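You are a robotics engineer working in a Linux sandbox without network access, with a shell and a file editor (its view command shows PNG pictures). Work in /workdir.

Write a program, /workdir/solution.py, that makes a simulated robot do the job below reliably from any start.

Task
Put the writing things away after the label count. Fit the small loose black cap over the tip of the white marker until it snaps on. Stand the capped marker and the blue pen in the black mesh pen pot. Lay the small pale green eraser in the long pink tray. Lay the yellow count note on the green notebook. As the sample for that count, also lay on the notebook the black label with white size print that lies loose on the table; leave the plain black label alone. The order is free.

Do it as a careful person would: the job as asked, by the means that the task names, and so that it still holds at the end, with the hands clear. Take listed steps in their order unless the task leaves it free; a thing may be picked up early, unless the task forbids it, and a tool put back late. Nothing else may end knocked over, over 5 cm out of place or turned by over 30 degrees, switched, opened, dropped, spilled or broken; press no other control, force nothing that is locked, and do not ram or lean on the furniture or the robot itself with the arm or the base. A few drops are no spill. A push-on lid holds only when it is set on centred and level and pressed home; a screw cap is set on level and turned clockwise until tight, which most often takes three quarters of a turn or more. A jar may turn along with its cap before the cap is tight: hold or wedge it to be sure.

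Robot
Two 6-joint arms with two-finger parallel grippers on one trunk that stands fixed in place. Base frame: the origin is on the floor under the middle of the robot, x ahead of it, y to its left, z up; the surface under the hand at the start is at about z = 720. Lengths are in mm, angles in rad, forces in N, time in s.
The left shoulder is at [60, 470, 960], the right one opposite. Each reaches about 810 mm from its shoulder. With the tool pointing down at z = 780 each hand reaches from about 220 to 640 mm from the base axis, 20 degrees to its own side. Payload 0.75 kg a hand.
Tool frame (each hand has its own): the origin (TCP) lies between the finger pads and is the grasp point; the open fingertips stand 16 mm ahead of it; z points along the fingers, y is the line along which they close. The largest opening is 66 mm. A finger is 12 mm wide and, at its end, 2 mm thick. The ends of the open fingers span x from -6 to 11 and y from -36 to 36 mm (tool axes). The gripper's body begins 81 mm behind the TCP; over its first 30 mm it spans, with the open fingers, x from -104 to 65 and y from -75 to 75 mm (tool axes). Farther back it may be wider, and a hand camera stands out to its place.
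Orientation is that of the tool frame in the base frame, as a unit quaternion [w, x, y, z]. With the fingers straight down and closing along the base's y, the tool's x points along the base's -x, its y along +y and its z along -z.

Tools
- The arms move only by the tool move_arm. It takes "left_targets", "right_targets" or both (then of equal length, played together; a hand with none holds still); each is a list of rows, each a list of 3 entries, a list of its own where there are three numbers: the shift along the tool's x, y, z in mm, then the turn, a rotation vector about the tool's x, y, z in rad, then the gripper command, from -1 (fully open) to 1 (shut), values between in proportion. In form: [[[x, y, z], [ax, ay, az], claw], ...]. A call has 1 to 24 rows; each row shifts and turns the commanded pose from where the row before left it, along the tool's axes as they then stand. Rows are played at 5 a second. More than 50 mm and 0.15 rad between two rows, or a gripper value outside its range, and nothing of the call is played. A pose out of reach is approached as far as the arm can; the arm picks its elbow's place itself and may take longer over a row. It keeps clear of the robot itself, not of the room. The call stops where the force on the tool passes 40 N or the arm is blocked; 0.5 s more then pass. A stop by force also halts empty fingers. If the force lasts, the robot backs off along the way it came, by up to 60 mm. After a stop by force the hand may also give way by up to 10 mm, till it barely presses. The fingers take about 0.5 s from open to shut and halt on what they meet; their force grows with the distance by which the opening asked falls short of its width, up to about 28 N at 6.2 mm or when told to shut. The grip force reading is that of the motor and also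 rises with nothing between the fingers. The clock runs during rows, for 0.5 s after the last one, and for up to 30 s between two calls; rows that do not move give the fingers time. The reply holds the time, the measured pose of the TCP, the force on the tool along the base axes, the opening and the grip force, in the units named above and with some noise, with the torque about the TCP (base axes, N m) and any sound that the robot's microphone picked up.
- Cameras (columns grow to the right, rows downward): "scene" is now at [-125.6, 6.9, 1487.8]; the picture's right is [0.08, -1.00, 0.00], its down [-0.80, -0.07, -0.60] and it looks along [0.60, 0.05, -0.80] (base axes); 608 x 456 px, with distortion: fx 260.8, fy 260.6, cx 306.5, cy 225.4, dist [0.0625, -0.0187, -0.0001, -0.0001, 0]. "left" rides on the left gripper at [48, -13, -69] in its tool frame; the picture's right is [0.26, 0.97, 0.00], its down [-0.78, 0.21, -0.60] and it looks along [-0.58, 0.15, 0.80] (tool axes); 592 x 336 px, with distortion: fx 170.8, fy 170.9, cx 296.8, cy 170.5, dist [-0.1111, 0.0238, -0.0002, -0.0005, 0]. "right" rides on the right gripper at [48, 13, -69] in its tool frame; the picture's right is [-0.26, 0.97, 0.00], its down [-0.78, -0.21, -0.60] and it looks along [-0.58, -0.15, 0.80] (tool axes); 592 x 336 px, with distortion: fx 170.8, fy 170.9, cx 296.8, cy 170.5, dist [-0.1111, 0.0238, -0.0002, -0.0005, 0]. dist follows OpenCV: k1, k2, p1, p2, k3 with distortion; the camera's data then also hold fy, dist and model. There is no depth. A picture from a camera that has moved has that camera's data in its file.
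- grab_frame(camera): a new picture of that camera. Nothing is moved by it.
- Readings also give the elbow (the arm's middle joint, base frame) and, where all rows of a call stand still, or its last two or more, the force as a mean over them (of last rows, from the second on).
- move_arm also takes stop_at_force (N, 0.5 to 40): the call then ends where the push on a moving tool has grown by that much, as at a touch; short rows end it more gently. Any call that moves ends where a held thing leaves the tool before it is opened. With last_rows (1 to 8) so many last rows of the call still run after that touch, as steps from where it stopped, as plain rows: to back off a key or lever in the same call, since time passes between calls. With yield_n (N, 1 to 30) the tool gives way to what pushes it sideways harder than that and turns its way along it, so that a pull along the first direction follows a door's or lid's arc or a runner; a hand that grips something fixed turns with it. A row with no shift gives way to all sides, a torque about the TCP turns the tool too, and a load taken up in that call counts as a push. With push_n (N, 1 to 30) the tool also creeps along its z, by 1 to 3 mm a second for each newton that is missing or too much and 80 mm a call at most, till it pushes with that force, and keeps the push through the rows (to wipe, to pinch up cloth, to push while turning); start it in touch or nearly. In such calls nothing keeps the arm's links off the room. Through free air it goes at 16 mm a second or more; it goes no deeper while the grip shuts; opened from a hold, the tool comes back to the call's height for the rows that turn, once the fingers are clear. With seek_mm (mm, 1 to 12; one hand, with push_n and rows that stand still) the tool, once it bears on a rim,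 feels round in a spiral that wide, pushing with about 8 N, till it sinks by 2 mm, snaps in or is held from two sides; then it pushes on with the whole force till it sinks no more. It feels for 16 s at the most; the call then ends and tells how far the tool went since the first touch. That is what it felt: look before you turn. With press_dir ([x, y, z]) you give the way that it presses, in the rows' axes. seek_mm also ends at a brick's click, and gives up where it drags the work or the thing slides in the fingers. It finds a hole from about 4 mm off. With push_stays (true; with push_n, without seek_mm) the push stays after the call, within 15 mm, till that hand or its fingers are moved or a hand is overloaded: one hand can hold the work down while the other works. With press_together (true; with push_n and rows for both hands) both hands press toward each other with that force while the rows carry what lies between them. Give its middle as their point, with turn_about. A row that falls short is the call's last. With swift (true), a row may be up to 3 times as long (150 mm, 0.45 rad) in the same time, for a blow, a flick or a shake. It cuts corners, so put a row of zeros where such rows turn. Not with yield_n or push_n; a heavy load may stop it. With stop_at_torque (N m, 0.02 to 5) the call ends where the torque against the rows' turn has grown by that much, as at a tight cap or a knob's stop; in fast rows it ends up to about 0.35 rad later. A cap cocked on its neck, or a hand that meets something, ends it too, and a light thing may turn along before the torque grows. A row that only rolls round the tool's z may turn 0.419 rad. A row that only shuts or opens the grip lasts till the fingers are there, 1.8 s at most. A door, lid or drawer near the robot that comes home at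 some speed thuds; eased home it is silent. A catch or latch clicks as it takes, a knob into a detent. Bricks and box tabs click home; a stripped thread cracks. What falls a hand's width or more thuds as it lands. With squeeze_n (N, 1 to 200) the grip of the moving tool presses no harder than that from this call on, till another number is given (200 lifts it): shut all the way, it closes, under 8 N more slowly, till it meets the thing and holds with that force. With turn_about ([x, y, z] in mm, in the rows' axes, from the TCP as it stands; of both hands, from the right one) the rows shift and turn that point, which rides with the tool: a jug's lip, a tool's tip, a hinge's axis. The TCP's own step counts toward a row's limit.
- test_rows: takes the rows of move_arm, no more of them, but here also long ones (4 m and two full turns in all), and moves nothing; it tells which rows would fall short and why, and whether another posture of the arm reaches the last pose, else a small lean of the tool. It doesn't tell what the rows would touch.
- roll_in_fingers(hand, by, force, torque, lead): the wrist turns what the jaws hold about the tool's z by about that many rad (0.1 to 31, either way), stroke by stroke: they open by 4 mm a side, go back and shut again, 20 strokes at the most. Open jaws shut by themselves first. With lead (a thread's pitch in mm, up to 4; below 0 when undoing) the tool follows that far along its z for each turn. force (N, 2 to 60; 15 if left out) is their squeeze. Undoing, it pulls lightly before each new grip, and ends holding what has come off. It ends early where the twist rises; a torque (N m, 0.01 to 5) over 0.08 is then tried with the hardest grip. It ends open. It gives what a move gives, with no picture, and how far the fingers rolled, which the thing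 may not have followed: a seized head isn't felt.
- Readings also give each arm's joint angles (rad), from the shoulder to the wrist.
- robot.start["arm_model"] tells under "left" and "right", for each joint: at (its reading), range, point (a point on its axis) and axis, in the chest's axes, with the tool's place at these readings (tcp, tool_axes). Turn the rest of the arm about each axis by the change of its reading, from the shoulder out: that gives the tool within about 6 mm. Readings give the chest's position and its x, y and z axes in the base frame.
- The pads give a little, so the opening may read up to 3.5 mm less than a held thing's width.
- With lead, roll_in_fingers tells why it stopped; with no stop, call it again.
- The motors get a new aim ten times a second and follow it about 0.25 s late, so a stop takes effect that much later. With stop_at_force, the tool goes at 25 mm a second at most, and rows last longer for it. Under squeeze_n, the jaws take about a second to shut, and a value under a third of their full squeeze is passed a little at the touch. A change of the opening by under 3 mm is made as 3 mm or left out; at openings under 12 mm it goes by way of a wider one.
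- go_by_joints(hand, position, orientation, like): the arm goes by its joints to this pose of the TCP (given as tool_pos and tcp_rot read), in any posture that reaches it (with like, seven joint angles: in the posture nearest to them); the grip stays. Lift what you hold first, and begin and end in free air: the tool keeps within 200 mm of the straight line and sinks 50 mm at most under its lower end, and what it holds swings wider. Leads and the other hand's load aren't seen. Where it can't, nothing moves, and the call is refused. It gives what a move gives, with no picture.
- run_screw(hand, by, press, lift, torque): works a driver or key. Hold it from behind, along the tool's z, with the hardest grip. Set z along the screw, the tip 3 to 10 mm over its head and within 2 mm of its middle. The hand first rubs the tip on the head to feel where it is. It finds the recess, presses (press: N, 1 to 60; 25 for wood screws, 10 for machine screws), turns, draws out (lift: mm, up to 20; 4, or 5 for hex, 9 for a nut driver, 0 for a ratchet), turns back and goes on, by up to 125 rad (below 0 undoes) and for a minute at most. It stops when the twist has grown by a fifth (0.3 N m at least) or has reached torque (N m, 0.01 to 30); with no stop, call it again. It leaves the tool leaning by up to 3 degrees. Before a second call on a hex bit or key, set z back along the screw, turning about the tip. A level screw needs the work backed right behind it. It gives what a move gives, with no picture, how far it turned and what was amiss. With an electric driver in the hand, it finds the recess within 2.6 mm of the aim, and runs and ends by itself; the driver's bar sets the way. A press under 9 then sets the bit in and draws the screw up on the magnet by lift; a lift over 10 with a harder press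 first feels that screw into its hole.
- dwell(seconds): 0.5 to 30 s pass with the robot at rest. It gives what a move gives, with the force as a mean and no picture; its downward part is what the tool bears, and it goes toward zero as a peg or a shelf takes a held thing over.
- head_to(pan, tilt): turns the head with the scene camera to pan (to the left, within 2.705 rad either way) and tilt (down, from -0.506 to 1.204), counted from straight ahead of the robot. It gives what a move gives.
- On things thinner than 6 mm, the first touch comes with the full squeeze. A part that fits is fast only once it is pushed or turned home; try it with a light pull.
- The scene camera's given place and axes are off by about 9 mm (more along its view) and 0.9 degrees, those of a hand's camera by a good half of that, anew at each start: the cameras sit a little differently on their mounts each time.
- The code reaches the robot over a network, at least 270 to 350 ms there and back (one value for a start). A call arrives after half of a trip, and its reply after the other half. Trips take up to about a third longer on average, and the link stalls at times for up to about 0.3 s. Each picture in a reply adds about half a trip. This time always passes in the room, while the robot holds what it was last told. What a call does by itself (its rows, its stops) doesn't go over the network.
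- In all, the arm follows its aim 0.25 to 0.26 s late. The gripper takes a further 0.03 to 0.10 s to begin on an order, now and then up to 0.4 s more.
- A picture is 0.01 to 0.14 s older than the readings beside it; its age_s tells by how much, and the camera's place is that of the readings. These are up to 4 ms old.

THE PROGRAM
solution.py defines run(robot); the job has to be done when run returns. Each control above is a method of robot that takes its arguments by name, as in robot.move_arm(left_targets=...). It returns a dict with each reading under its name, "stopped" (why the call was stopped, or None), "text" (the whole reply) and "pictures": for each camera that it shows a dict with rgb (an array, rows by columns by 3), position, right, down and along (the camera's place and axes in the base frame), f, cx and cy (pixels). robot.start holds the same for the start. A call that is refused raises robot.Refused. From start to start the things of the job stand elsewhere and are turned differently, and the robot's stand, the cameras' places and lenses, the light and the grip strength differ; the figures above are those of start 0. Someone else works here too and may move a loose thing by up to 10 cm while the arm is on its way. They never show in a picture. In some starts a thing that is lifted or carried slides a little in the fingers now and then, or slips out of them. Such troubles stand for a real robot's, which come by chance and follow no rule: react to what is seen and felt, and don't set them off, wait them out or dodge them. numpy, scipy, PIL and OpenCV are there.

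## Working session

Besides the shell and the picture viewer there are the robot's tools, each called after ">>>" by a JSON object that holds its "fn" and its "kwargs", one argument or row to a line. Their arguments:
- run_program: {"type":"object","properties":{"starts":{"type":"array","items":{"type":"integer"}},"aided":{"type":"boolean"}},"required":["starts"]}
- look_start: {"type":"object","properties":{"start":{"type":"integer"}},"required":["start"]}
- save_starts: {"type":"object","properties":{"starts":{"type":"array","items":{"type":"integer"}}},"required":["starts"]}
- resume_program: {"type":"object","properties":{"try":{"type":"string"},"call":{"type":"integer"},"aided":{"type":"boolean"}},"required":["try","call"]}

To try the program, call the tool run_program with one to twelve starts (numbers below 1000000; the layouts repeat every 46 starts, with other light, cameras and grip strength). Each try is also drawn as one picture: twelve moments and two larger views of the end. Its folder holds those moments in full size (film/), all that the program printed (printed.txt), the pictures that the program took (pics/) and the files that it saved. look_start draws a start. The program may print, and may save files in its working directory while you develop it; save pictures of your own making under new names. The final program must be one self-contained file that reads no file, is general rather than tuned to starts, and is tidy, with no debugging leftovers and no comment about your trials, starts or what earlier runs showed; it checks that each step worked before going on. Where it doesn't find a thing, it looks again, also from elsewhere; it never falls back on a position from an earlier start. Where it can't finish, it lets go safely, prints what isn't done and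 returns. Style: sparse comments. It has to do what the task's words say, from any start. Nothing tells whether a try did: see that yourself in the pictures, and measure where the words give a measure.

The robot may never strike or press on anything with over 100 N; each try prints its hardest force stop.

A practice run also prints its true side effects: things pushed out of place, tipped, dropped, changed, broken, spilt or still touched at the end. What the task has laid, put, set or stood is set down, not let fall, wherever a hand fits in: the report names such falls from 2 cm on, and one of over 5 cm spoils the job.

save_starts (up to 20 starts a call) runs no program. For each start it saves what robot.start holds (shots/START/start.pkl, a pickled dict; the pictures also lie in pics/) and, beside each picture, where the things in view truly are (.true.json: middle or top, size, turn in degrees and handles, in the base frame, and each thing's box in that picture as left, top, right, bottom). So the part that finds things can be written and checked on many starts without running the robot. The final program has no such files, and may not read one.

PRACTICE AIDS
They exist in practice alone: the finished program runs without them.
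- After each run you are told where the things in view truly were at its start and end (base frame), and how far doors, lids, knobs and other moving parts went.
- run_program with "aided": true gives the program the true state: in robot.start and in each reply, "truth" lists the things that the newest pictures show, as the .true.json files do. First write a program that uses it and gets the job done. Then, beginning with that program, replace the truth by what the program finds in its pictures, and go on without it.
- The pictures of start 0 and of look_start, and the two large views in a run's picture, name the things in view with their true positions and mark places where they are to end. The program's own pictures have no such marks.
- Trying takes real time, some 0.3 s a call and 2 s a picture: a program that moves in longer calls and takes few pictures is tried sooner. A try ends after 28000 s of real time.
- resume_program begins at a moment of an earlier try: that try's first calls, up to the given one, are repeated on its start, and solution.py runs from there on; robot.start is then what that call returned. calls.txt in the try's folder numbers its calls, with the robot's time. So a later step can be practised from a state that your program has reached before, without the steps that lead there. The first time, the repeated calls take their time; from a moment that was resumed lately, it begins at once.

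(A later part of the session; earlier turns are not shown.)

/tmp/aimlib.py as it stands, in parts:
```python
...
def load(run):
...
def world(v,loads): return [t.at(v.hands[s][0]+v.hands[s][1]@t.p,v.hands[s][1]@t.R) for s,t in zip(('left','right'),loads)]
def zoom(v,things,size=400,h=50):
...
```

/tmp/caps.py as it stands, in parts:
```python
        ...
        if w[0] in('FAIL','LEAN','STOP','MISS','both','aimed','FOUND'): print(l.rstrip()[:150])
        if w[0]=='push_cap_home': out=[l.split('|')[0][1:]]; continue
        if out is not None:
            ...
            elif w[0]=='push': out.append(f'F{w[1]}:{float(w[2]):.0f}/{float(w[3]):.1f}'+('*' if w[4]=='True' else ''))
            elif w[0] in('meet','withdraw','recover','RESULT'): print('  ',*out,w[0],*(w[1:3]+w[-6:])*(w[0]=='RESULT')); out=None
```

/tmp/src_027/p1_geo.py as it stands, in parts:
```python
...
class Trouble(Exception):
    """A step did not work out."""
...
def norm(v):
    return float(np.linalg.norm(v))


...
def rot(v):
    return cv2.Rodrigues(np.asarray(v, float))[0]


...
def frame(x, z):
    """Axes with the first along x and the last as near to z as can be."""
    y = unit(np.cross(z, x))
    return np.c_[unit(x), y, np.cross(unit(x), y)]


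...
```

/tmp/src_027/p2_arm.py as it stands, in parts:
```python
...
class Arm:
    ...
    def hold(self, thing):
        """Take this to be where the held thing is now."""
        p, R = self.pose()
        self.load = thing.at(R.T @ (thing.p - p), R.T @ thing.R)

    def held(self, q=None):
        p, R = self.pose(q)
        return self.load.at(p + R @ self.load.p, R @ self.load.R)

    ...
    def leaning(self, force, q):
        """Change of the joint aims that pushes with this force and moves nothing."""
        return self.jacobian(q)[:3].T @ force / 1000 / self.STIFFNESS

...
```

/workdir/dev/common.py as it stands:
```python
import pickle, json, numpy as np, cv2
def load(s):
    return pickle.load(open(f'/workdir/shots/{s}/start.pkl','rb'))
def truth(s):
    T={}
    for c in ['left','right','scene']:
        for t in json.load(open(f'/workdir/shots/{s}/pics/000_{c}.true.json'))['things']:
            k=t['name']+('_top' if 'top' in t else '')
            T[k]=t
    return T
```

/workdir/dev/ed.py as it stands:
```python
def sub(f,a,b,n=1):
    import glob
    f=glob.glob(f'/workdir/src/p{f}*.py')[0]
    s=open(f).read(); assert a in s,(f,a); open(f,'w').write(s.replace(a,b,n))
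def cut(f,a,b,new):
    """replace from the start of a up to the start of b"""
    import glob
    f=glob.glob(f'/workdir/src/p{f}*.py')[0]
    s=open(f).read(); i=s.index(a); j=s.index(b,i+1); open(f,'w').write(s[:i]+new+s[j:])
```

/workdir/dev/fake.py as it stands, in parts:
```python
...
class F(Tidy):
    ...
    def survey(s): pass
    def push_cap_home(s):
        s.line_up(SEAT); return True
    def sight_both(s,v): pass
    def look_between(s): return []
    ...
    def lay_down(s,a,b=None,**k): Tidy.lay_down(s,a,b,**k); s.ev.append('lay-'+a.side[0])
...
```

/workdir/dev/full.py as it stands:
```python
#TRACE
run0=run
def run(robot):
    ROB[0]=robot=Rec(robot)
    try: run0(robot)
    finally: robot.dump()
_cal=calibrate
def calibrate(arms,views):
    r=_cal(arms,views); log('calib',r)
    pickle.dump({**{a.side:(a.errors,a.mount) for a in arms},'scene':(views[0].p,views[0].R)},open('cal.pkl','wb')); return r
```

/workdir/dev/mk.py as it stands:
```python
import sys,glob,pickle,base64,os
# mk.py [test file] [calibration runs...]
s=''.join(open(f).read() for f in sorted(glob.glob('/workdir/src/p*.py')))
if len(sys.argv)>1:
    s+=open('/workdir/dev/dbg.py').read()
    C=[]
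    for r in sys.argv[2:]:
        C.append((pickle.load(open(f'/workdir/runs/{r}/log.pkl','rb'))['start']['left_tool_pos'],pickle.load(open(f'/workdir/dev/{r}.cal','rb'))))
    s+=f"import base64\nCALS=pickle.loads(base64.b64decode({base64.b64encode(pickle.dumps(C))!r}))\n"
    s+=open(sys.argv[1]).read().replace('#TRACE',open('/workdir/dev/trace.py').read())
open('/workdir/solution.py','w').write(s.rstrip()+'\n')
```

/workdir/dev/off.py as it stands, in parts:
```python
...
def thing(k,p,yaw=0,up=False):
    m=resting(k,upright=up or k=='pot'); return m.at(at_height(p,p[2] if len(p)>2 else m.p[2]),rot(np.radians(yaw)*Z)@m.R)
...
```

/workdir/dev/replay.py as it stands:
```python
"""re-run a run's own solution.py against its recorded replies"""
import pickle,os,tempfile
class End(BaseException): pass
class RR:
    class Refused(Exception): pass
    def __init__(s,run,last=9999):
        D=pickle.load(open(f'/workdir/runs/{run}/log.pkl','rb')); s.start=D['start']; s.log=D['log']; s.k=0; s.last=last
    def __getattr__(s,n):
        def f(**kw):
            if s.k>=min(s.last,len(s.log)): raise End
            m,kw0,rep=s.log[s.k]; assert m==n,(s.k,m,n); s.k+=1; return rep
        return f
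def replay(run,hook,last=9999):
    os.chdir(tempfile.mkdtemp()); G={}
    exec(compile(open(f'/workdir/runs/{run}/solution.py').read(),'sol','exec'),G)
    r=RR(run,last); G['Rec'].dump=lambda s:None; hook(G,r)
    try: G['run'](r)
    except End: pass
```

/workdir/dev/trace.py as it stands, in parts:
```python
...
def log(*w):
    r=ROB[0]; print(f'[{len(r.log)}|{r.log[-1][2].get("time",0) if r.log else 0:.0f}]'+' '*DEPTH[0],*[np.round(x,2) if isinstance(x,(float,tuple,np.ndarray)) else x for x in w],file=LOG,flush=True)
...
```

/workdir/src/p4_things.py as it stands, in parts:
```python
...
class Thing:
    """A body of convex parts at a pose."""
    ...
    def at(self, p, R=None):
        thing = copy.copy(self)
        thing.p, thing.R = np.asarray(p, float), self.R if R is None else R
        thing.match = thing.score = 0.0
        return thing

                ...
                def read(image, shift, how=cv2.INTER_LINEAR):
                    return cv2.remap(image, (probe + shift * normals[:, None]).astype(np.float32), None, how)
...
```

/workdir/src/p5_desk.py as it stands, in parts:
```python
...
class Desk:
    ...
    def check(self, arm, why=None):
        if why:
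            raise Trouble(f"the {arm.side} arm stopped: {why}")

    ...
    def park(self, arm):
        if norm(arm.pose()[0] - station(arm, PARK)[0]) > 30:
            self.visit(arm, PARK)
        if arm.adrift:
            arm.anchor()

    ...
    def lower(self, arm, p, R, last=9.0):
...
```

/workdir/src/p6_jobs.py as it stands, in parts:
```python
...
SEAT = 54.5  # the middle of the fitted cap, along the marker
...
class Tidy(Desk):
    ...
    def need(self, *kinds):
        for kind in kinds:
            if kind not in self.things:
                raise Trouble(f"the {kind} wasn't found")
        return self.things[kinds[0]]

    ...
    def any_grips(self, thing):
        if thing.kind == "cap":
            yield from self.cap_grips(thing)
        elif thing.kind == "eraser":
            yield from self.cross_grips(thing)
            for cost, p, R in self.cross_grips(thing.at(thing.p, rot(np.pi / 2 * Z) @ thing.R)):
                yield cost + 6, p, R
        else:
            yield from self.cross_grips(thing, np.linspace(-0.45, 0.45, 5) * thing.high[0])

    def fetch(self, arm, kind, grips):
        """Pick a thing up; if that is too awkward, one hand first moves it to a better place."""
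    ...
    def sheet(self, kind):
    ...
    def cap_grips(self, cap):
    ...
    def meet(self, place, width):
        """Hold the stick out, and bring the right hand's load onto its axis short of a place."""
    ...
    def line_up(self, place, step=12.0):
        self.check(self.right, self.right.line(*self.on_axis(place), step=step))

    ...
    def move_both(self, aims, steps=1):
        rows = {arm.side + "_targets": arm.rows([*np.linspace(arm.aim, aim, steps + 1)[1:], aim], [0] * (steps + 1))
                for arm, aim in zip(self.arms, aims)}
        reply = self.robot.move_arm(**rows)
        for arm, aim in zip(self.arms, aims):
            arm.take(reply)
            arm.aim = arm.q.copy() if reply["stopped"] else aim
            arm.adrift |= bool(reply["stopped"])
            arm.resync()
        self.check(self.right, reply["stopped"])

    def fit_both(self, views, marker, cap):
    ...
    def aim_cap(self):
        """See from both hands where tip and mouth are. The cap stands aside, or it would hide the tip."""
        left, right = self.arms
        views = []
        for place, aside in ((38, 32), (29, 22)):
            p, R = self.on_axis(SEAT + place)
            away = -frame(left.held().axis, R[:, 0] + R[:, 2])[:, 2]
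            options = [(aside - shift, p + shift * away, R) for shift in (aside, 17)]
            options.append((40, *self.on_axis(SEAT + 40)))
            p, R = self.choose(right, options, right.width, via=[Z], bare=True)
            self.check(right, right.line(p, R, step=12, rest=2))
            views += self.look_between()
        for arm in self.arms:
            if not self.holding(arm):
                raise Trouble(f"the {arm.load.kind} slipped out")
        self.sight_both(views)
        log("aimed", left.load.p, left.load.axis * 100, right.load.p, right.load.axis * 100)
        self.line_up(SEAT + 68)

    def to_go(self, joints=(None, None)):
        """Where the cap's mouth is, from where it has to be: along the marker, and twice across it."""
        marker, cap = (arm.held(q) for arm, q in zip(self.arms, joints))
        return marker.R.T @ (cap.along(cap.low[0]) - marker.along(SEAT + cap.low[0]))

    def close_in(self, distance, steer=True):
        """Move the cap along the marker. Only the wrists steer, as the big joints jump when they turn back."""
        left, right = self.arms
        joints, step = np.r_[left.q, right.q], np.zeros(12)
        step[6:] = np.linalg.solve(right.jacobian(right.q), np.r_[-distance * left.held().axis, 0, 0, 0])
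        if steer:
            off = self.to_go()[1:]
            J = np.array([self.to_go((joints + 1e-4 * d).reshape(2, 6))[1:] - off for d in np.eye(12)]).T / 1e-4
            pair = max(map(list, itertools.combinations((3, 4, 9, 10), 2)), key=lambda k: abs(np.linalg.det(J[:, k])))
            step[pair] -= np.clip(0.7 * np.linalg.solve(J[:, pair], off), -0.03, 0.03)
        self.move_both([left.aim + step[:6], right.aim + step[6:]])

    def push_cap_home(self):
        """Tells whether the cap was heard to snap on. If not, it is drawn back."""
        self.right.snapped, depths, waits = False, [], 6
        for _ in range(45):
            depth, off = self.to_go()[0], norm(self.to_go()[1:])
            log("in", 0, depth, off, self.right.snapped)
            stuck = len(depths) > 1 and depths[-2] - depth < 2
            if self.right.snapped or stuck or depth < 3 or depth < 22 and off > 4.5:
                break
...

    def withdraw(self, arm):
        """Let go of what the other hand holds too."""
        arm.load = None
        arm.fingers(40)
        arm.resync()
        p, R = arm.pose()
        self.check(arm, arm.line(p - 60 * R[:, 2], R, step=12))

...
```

```bash
cd /workdir; cat /tmp/aim.py; cat /tmp/aimlib.py
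```

```text
import sys; sys.path.insert(0,'/workdir/dev')
from off import *
import replay as rp
run=sys.argv[1]; out=[]
def Tt(t): return (t.kind,t.p,t.R)
def hook(G,r):
    T=G['Tidy']; f=T.aim_cap; lb=T.look_between; cur=[]
    def lb2(s):
        v=lb(s); cur.append(dict(views=v,k=r.k,q=[a.q.copy() for a in s.arms],before=[a.load for a in s.arms],truth=dict(G['ROB'][0].truth),w=[a.width for a in s.arms])); return v
    def g(s):
        cur.clear()
        try: f(s)
        finally: out.append(dict(pre=hook.pre[0],looks=list(cur),after=[a.load for a in s.arms]))
    me=T.meet; pre=[None]
    def me2(s,*a):
        pre[0]=Tt(s.left.load); return me(s,*a)
    T.meet=me2; hook.pre=pre
    T.look_between=lb2; T.aim_cap=g
rp.replay(run,hook)
def V(v):
    w=View.__new__(View); w.__dict__.update({k:x for k,x in v.__dict__.items() if k not in('arm','hands')}); w.hands={a.side:p for a,p in v.hands.items()}; w.side=v.arm.side
    return {k:x for k,x in w.__dict__.items() if k not in('light','colours')}
D=[dict(pre=o['pre'],after=[Tt(t) for t in o['after']],looks=[dict(l,views=[V(v) for v in l['views']],before=[Tt(t) for t in l['before']]) for l in o['looks']]) for o in out]
pickle.dump(D,open(f'/tmp/aim_{run}.pkl','wb')); print(len(D))
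import sys; sys.path.insert(0,'/workdir/dev')
from off import *
def load(run):
    D=pickle.load(open(f'/tmp/aim_{run}.pkl','rb'))
    for o in D:
        o['after']=[Thing(*t) for t in o['after']]
        for l in o['looks']:
            l['before']=[Thing(*t) for t in l['before']]; vs=[]
            for d in l['views']:
                v=View.__new__(View); v.__dict__.update(d); vs.append(v)
            l['views']=vs
    return D
def world(v,loads): return [t.at(v.hands[s][0]+v.hands[s][1]@t.p,v.hands[s][1]@t.R) for s,t in zip(('left','right'),loads)]
def zoom(v,things,size=400,h=50):
    c=v.project((things[0].along(60)+things[1].p)/2); s=size/2/h
    M=np.array([[s,0,size/2-s*c[0]],[0,s,size/2-s*c[1]]]); im=v.rgb[...,::-1].copy(); im[v.clear==0]=np.uint8(im[v.clear==0]*0.8+[0,0,30])
    im=cv2.warpAffine(im,M,(size,size),flags=cv2.INTER_CUBIC)
    for t in things:
        for col,l,here,n in t.outline(v):
            for p in here: cv2.circle(im,tuple(np.int32((M@np.r_[p,1])*8)),8,(0,255,0),-1,shift=3)
    return im
```

```bash
cd /workdir; for s in 0 4 9 11; do OMP_NUM_THREADS=1 python3 /tmp/aim.py 029_start$s 2>&1 | tail -1; done; python3 /tmp/cmp.py 029_start0 0 | cut -c1-200; python3 - <<'E'
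exec(open('/tmp/aimlib.py').read())
ims=[]
for run in('029_start0','029_start4'):
    o=load(run)[0]
    for l in o['looks']:
        for v in l['views']: ims.append(zoom(v,world(v,o['after']),440,60))
sheet(ims,4)
E
```

```text
2
1
2
2
57 est [ 13.7  17.2 -26.5] true-est [0.9 0.5 2.1] tilt est 36.1 31.4 true 39 35 cm [-3.   5.6 -0.8] cc [-2.5  3.4 -1.4] [ 663  606 1559 1134  882  916]
60 est [  3.3  10.9 -18.2] true-est [0.3 0.9 2.3] tilt est 36.1 31.7 true 39 36 cm [-3.1  5.8 -0.7] cc [-2.2  3.9 -1.8] [ 692  619 1553 1156  853  922]
63 est [40.  -0.2 -2.8] true-est [0.9 1.1 3.1] tilt est 36.1 36.1 true 39 40 cm [-3.2  5.3 -1.2] cc [-2.1  3.9 -1.3] [ 661  539 1608 1222  941  880]
65 est [40.9  0.1  1.3] true-est [1.3 0.8 2.8] tilt est 36.1 36.9 true 39 41 cm [-3.1  5.4 -1.1] cc [-2.3  3.4 -1.2] [ 663  539 1608 1241  940  873]
66 est [41.4  0.8  7.4] true-est [1.1 0.4 3.3] tilt est 36.1 37.5 true 39 42 cm [-3.1  5.4 -1. ] cc [-2.7  3.9 -1. ] [ 669  538 1599 1249  933  864]
67 est [32.7  0.2  4.1] true-est [0.7 1.2 3.4] tilt est 36.2 36.6 true 39 41 cm [-3.1  5.4 -0.9] cc [-1.9  4.3 -1.1] [ 679  556 1587 1229  922  853]
68 est [23.5 -0.7  1.2] true-est [-0.   1.2  2.6] tilt est 36.2 35.9 true 39 40 cm [-3.1  5.5 -0.8] cc [-2.   4.1 -2. ] [ 688  575 1579 1222  908  845]
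69 est [15.2  0.5 -0.6] true-est [0.9 1.1 2.7] tilt est 36.2 35.6 true 39 40 cm [-3.1  5.5 -0.7] cc [-2.   3.6 -1.2] [ 693  597 1565 1223  899  840]
70 est [12.1 -0.4 -0.5] true-est [0.4 0.9 2.4] tilt est 36.2 35.6 true 39 40 cm [-3.1  5.4 -0.6] cc [-2.2  3.6 -1.6] [ 698  604 1563 1229  894  834]
71 est [ 8.8 -0.  -0. ] true-est [0.3 0.7 3.2] tilt est 36.2 35.6 true 39 40 cm [-3.1  5.4 -0.5] cc [-2.5  4.3 -1.1] [ 701  613 1556 1232  891  834]
72 est [ 6.5  0.  -0.4] true-est [0.4 0.6 3.2] tilt est 36.2 35.6 true 39 40 cm [-3.1  5.4 -0.4] cc [-2.6  4.2 -0.9] [ 703  620 1552 1234  889  833]
73 est [3.5 0.1 0.4] true-est [0.6 0.5 2.9] tilt est 36.2 35.7 true 39 40 cm [-3.   5.4 -1.3] cc [-2.5  3.9 -1.8] [ 706  628 1545 1237  887  831]
74 est [ 0.4 -0.2  0.8] true-est [0.9 0.8 2.9] tilt est 36.2 35.7 true 39 40 cm [-3.   5.4 -1.2] cc [-2.2  3.7 -1.4] [ 710  636 1540 1241  883  829]
75 est [-0.6  0.1  0.7] true-est [1.1 0.6 2.4] tilt est 36.3 35.8 true 39 40 cm [-2.7  5.5 -0.9] cc [-2.1  3.4 -1.2] [ 711  642 1536 1246  880  824]
```

View /workdir/dev/v/a.png

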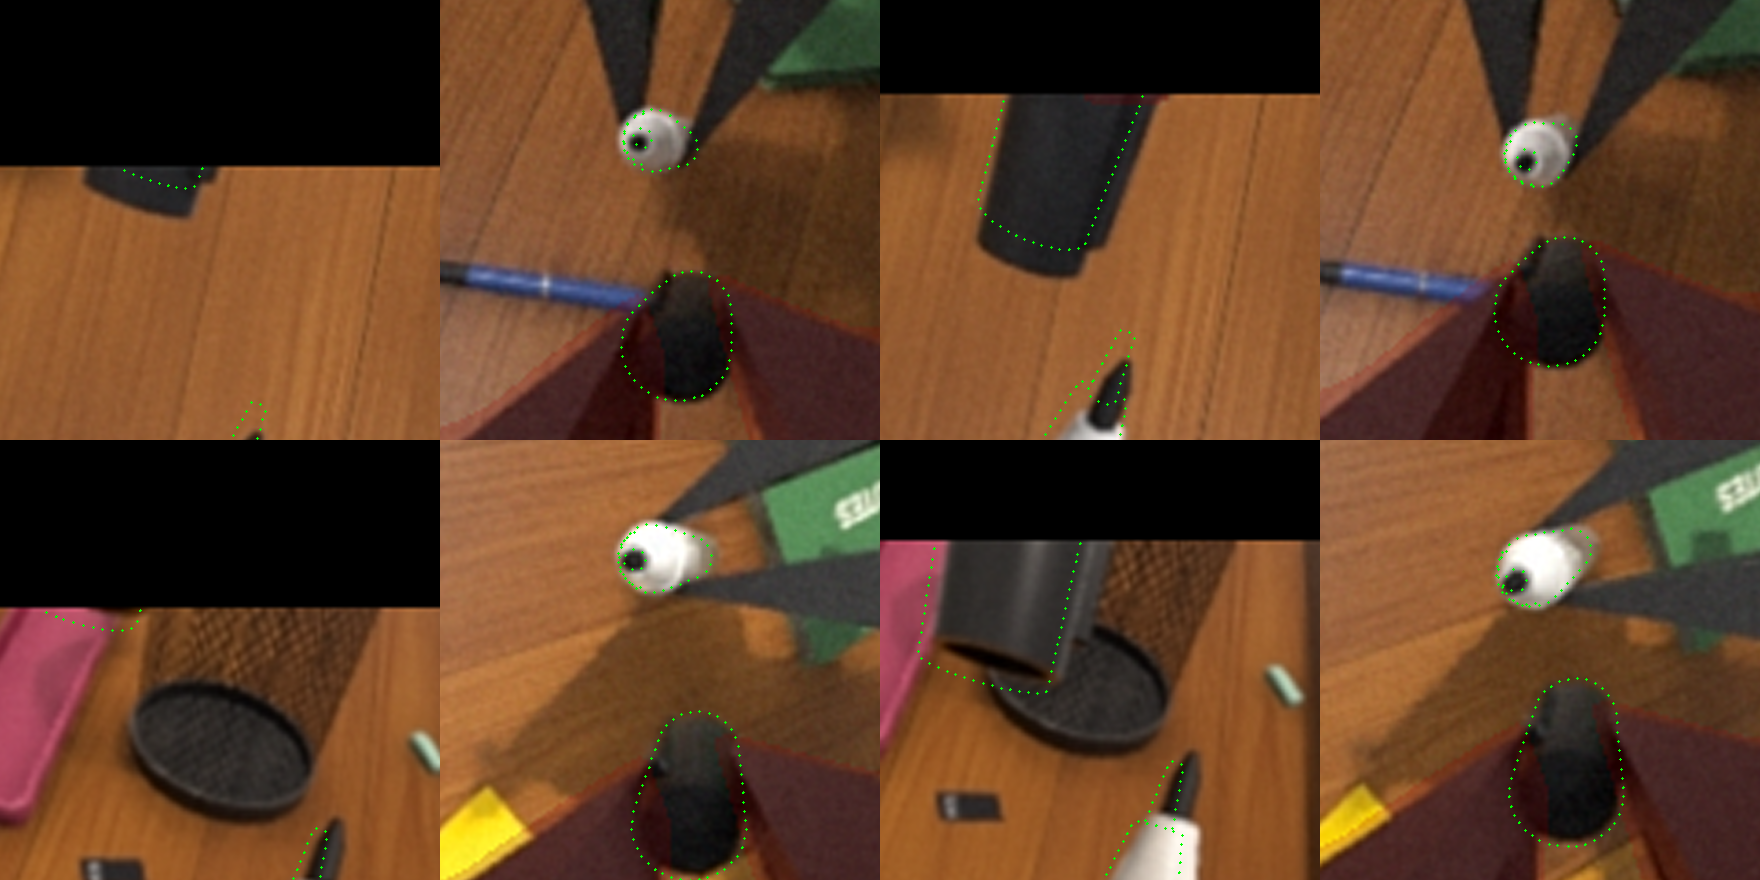

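```bash
cd /workdir; rm -rf /tmp/src_029; cp -r src /tmp/src_029; cat > /tmp/e5.py <<'E'
import sys; sys.path.insert(0,'/workdir/dev')
from ed import *
sub(6,'''        self.check(self.right, reply["stopped"])
''','''        return reply["stopped"]
''')
sub(6,'''        self.move_both([left.aim + step[:6], right.aim + step[6:]])
''','''        self.check(right, self.move_both([left.aim + step[:6], right.aim + step[6:]]))
''')
sub(6,'''        self.line_up(SEAT + 68)

    def to_go''','''
    def to_go''')
cut(6,'    def push_cap_home(self):','    def withdraw(self, arm):','''    def slide_cap_on(self):
        """Bring the cap over the tip as far as it goes without force. Tells how far it still has to go."""
        self.line_up(SEAT + 68)
        depths, waits = [], 6
        for _ in range(45):
            depth, off = self.to_go()[0], norm(self.to_go()[1:])
            log("in", 0, depth, off, self.right.snapped)
            stuck = len(depths) > 1 and depths[-2] - depth < 2
            if self.right.snapped or stuck or depth < 3 or depth < 22 and off > 4.5:
                break
            if 29 < depth < 37 and off > 0.9 and waits:
                waits -= 1
                self.close_in(0)
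            else:
                depths += [depth] if depth < 32 else []
                self.close_in(8 if depth > 46 else 3, steer=depth > 17)
        return self.to_go()[0]

    def press_cap(self):
        """Both hands push, harder and harder, till the snap is heard."""
        axis, neutral = self.left.held().axis, [arm.aim for arm in self.arms]

        def press(force):
            return self.move_both([aim + arm.leaning(arm.sign * force * axis, aim)
                                   for arm, aim in zip(self.arms, neutral)], steps=3)

        for force in range(4, 23, 3):
            if press(force):
                return
            log("push", force, self.to_go()[0], norm(self.to_go()[1:]), self.right.snapped)
            if self.right.snapped or self.to_go()[0] < -7:
                break
        press(2)

    def try_cap(self):
        """Tells whether the cap snapped on. If the tip meets the rim, it is tried higher and lower."""
        left, right = self.arms
        self.meet(SEAT, right.width)
        self.aim_cap()
        marker, right.snapped = left.load, False
        for aside in (0, 3, -3):
            left.load = marker.at(marker.p + aside * frame(marker.axis, Z)[:, 2])
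            depth = self.slide_cap_on()
            if depth < 11 and not right.snapped:
                self.press_cap()
            if right.snapped:
                return True
            self.line_up(self.to_go()[0] + SEAT + 20, step=4)
            if depth < 22:
                break
        self.line_up(SEAT + 60)
        return False

    def cap_marker(self):
        left, right = self.arms
        self.need("marker", "cap")
        self.fetch(left, "marker", self.offering_grips)
        self.fetch(right, "cap", self.cap_grips)
        for _ in range(3):
            if self.try_cap():
                break
            self.doubt += 1
            if abs(right.load.axis[2]) < 0.7:  # it was lying, so either end may be the open one
                self.park(left)
                self.lay_down(right)
                cap = self.things["cap"]
                self.things["cap"] = cap.at(cap.p, rot(np.pi * Z) @ cap.R)
                self.fetch(right, "cap", self.cap_grips)
        else:
            raise Trouble("the cap doesn't snap on")
        self.capped, self.rested["capped marker"] = True, self.rested["marker"]
        left.load = Thing("capped marker", left.load.p, left.load.R)
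        if abs(right.load.axis[2]) > 0.9:
            right.hold(left.held())
            self.withdraw(left)
        else:
            self.withdraw(right)

''')
sub(6,'''        if thing.kind == "cap":
            yield from self.cap_grips(thing)''','''        if thing.kind == "cap" and thing.upright:
            yield from self.cap_grips(thing)''')
E
python3 /tmp/e5.py
sed -i "s/'push_cap_home'/'try_cap','slide_cap_on'/" dev/trace.py
sed -i "s/push_cap_home/slide_cap_on/; s/elif w\[0\] in('meet',/elif w[0] in('meet','try_cap',/" /tmp/caps.py
python3 - <<'E'
s=open('/tmp/caps.py').read()
s=s.replace("if w[0]=='slide_cap_on': out=","if w[0]=='slide_cap_on':\n            if out: print('  ',*out,'AGAIN')\n            out=")
s=s.replace("out=[l.split('|')[0][1:]]; continue","out=[l.split('|')[0][1:]]; continue")
open('/tmp/caps.py','w').write(s)
s=open('dev/fake.py').read()
s=s.replace("    def push_cap_home(s):\n        s.line_up(SEAT); return True\n","    def slide_cap_on(s):\n        s.line_up(SEAT+68); s.line_up(SEAT); s.right.snapped=True; return 0\n")
open('dev/fake.py','w').write(s)
E
cat /tmp/caps.py; cd dev; OMP_NUM_THREADS=1 python3 fake.py 0 1 | cut -c1-250
```

```text
import sys,re,glob
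for f in sorted(sum([glob.glob(f'runs/{r}_*/dbg.txt') for r in sys.argv[1:]],[])):
    out=None; print(f)
    for l in open(f):
        w=l.split()[1:]
        if not w: continue
        if w[0] in('FAIL','LEAN','STOP','MISS','both','aimed','FOUND'): print(l.rstrip()[:150])
        if w[0]=='slide_cap_on':
            if out: print('  ',*out,'AGAIN')
            out=[l.split('|')[0][1:]]; continue
        if out is not None:
            if w[0]=='in':
                if float(w[2])<38: out.append(f'{float(w[2]):.0f}/{float(w[3]):.1f}'+('*' if w[4]=='True' else ''))
            elif w[0]=='round': out.append('o%.0f'%float(re.findall(r'-?[\d.]+',l.split('round')[1])[0]))
            elif w[0]=='push': out.append(f'F{w[1]}:{float(w[2]):.0f}/{float(w[3]):.1f}'+('*' if w[4]=='True' else ''))
            elif w[0] in('meet','try_cap','withdraw','recover','RESULT'): print('  ',*out,w[0],*(w[1:3]+w[-6:])*(w[0]=='RESULT')); out=None
0 r:eras(p0 r0 s0 g32) eras! slide l:labe(p0 r0 s90 g32) labe! r:mark(p-10 r0 s0 g31) lay-r l:mark(p-10 r0 s0 g25) r:cap(p0 r0 s0 g48) capp! l:pen(p0 r0 s0 g32) pen! slide l:note(p0 r0 s90 g32) note!  [107, 1073] 5
1 r:eras(p10 r0 s-0 g30) eras! slide l:labe(p0 r0 s90 g25) labe! l:mark(p20 r0 s0 g27) r:cap(p24 r0 s0 g15) capp! l:pen(p20 r-8 s0 g16) pen! slide l:note(p0 r0 s90 g32) note!  [95, 940] 6
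```

```bash
cd /workdir; python3 dev/mk.py dev/full.py; python3 -c "import ast;ast.parse(open('solution.py').read())"; rm -rf /tmp/src_030; cp -r src /tmp/src_030
```

```text
(no output)
```

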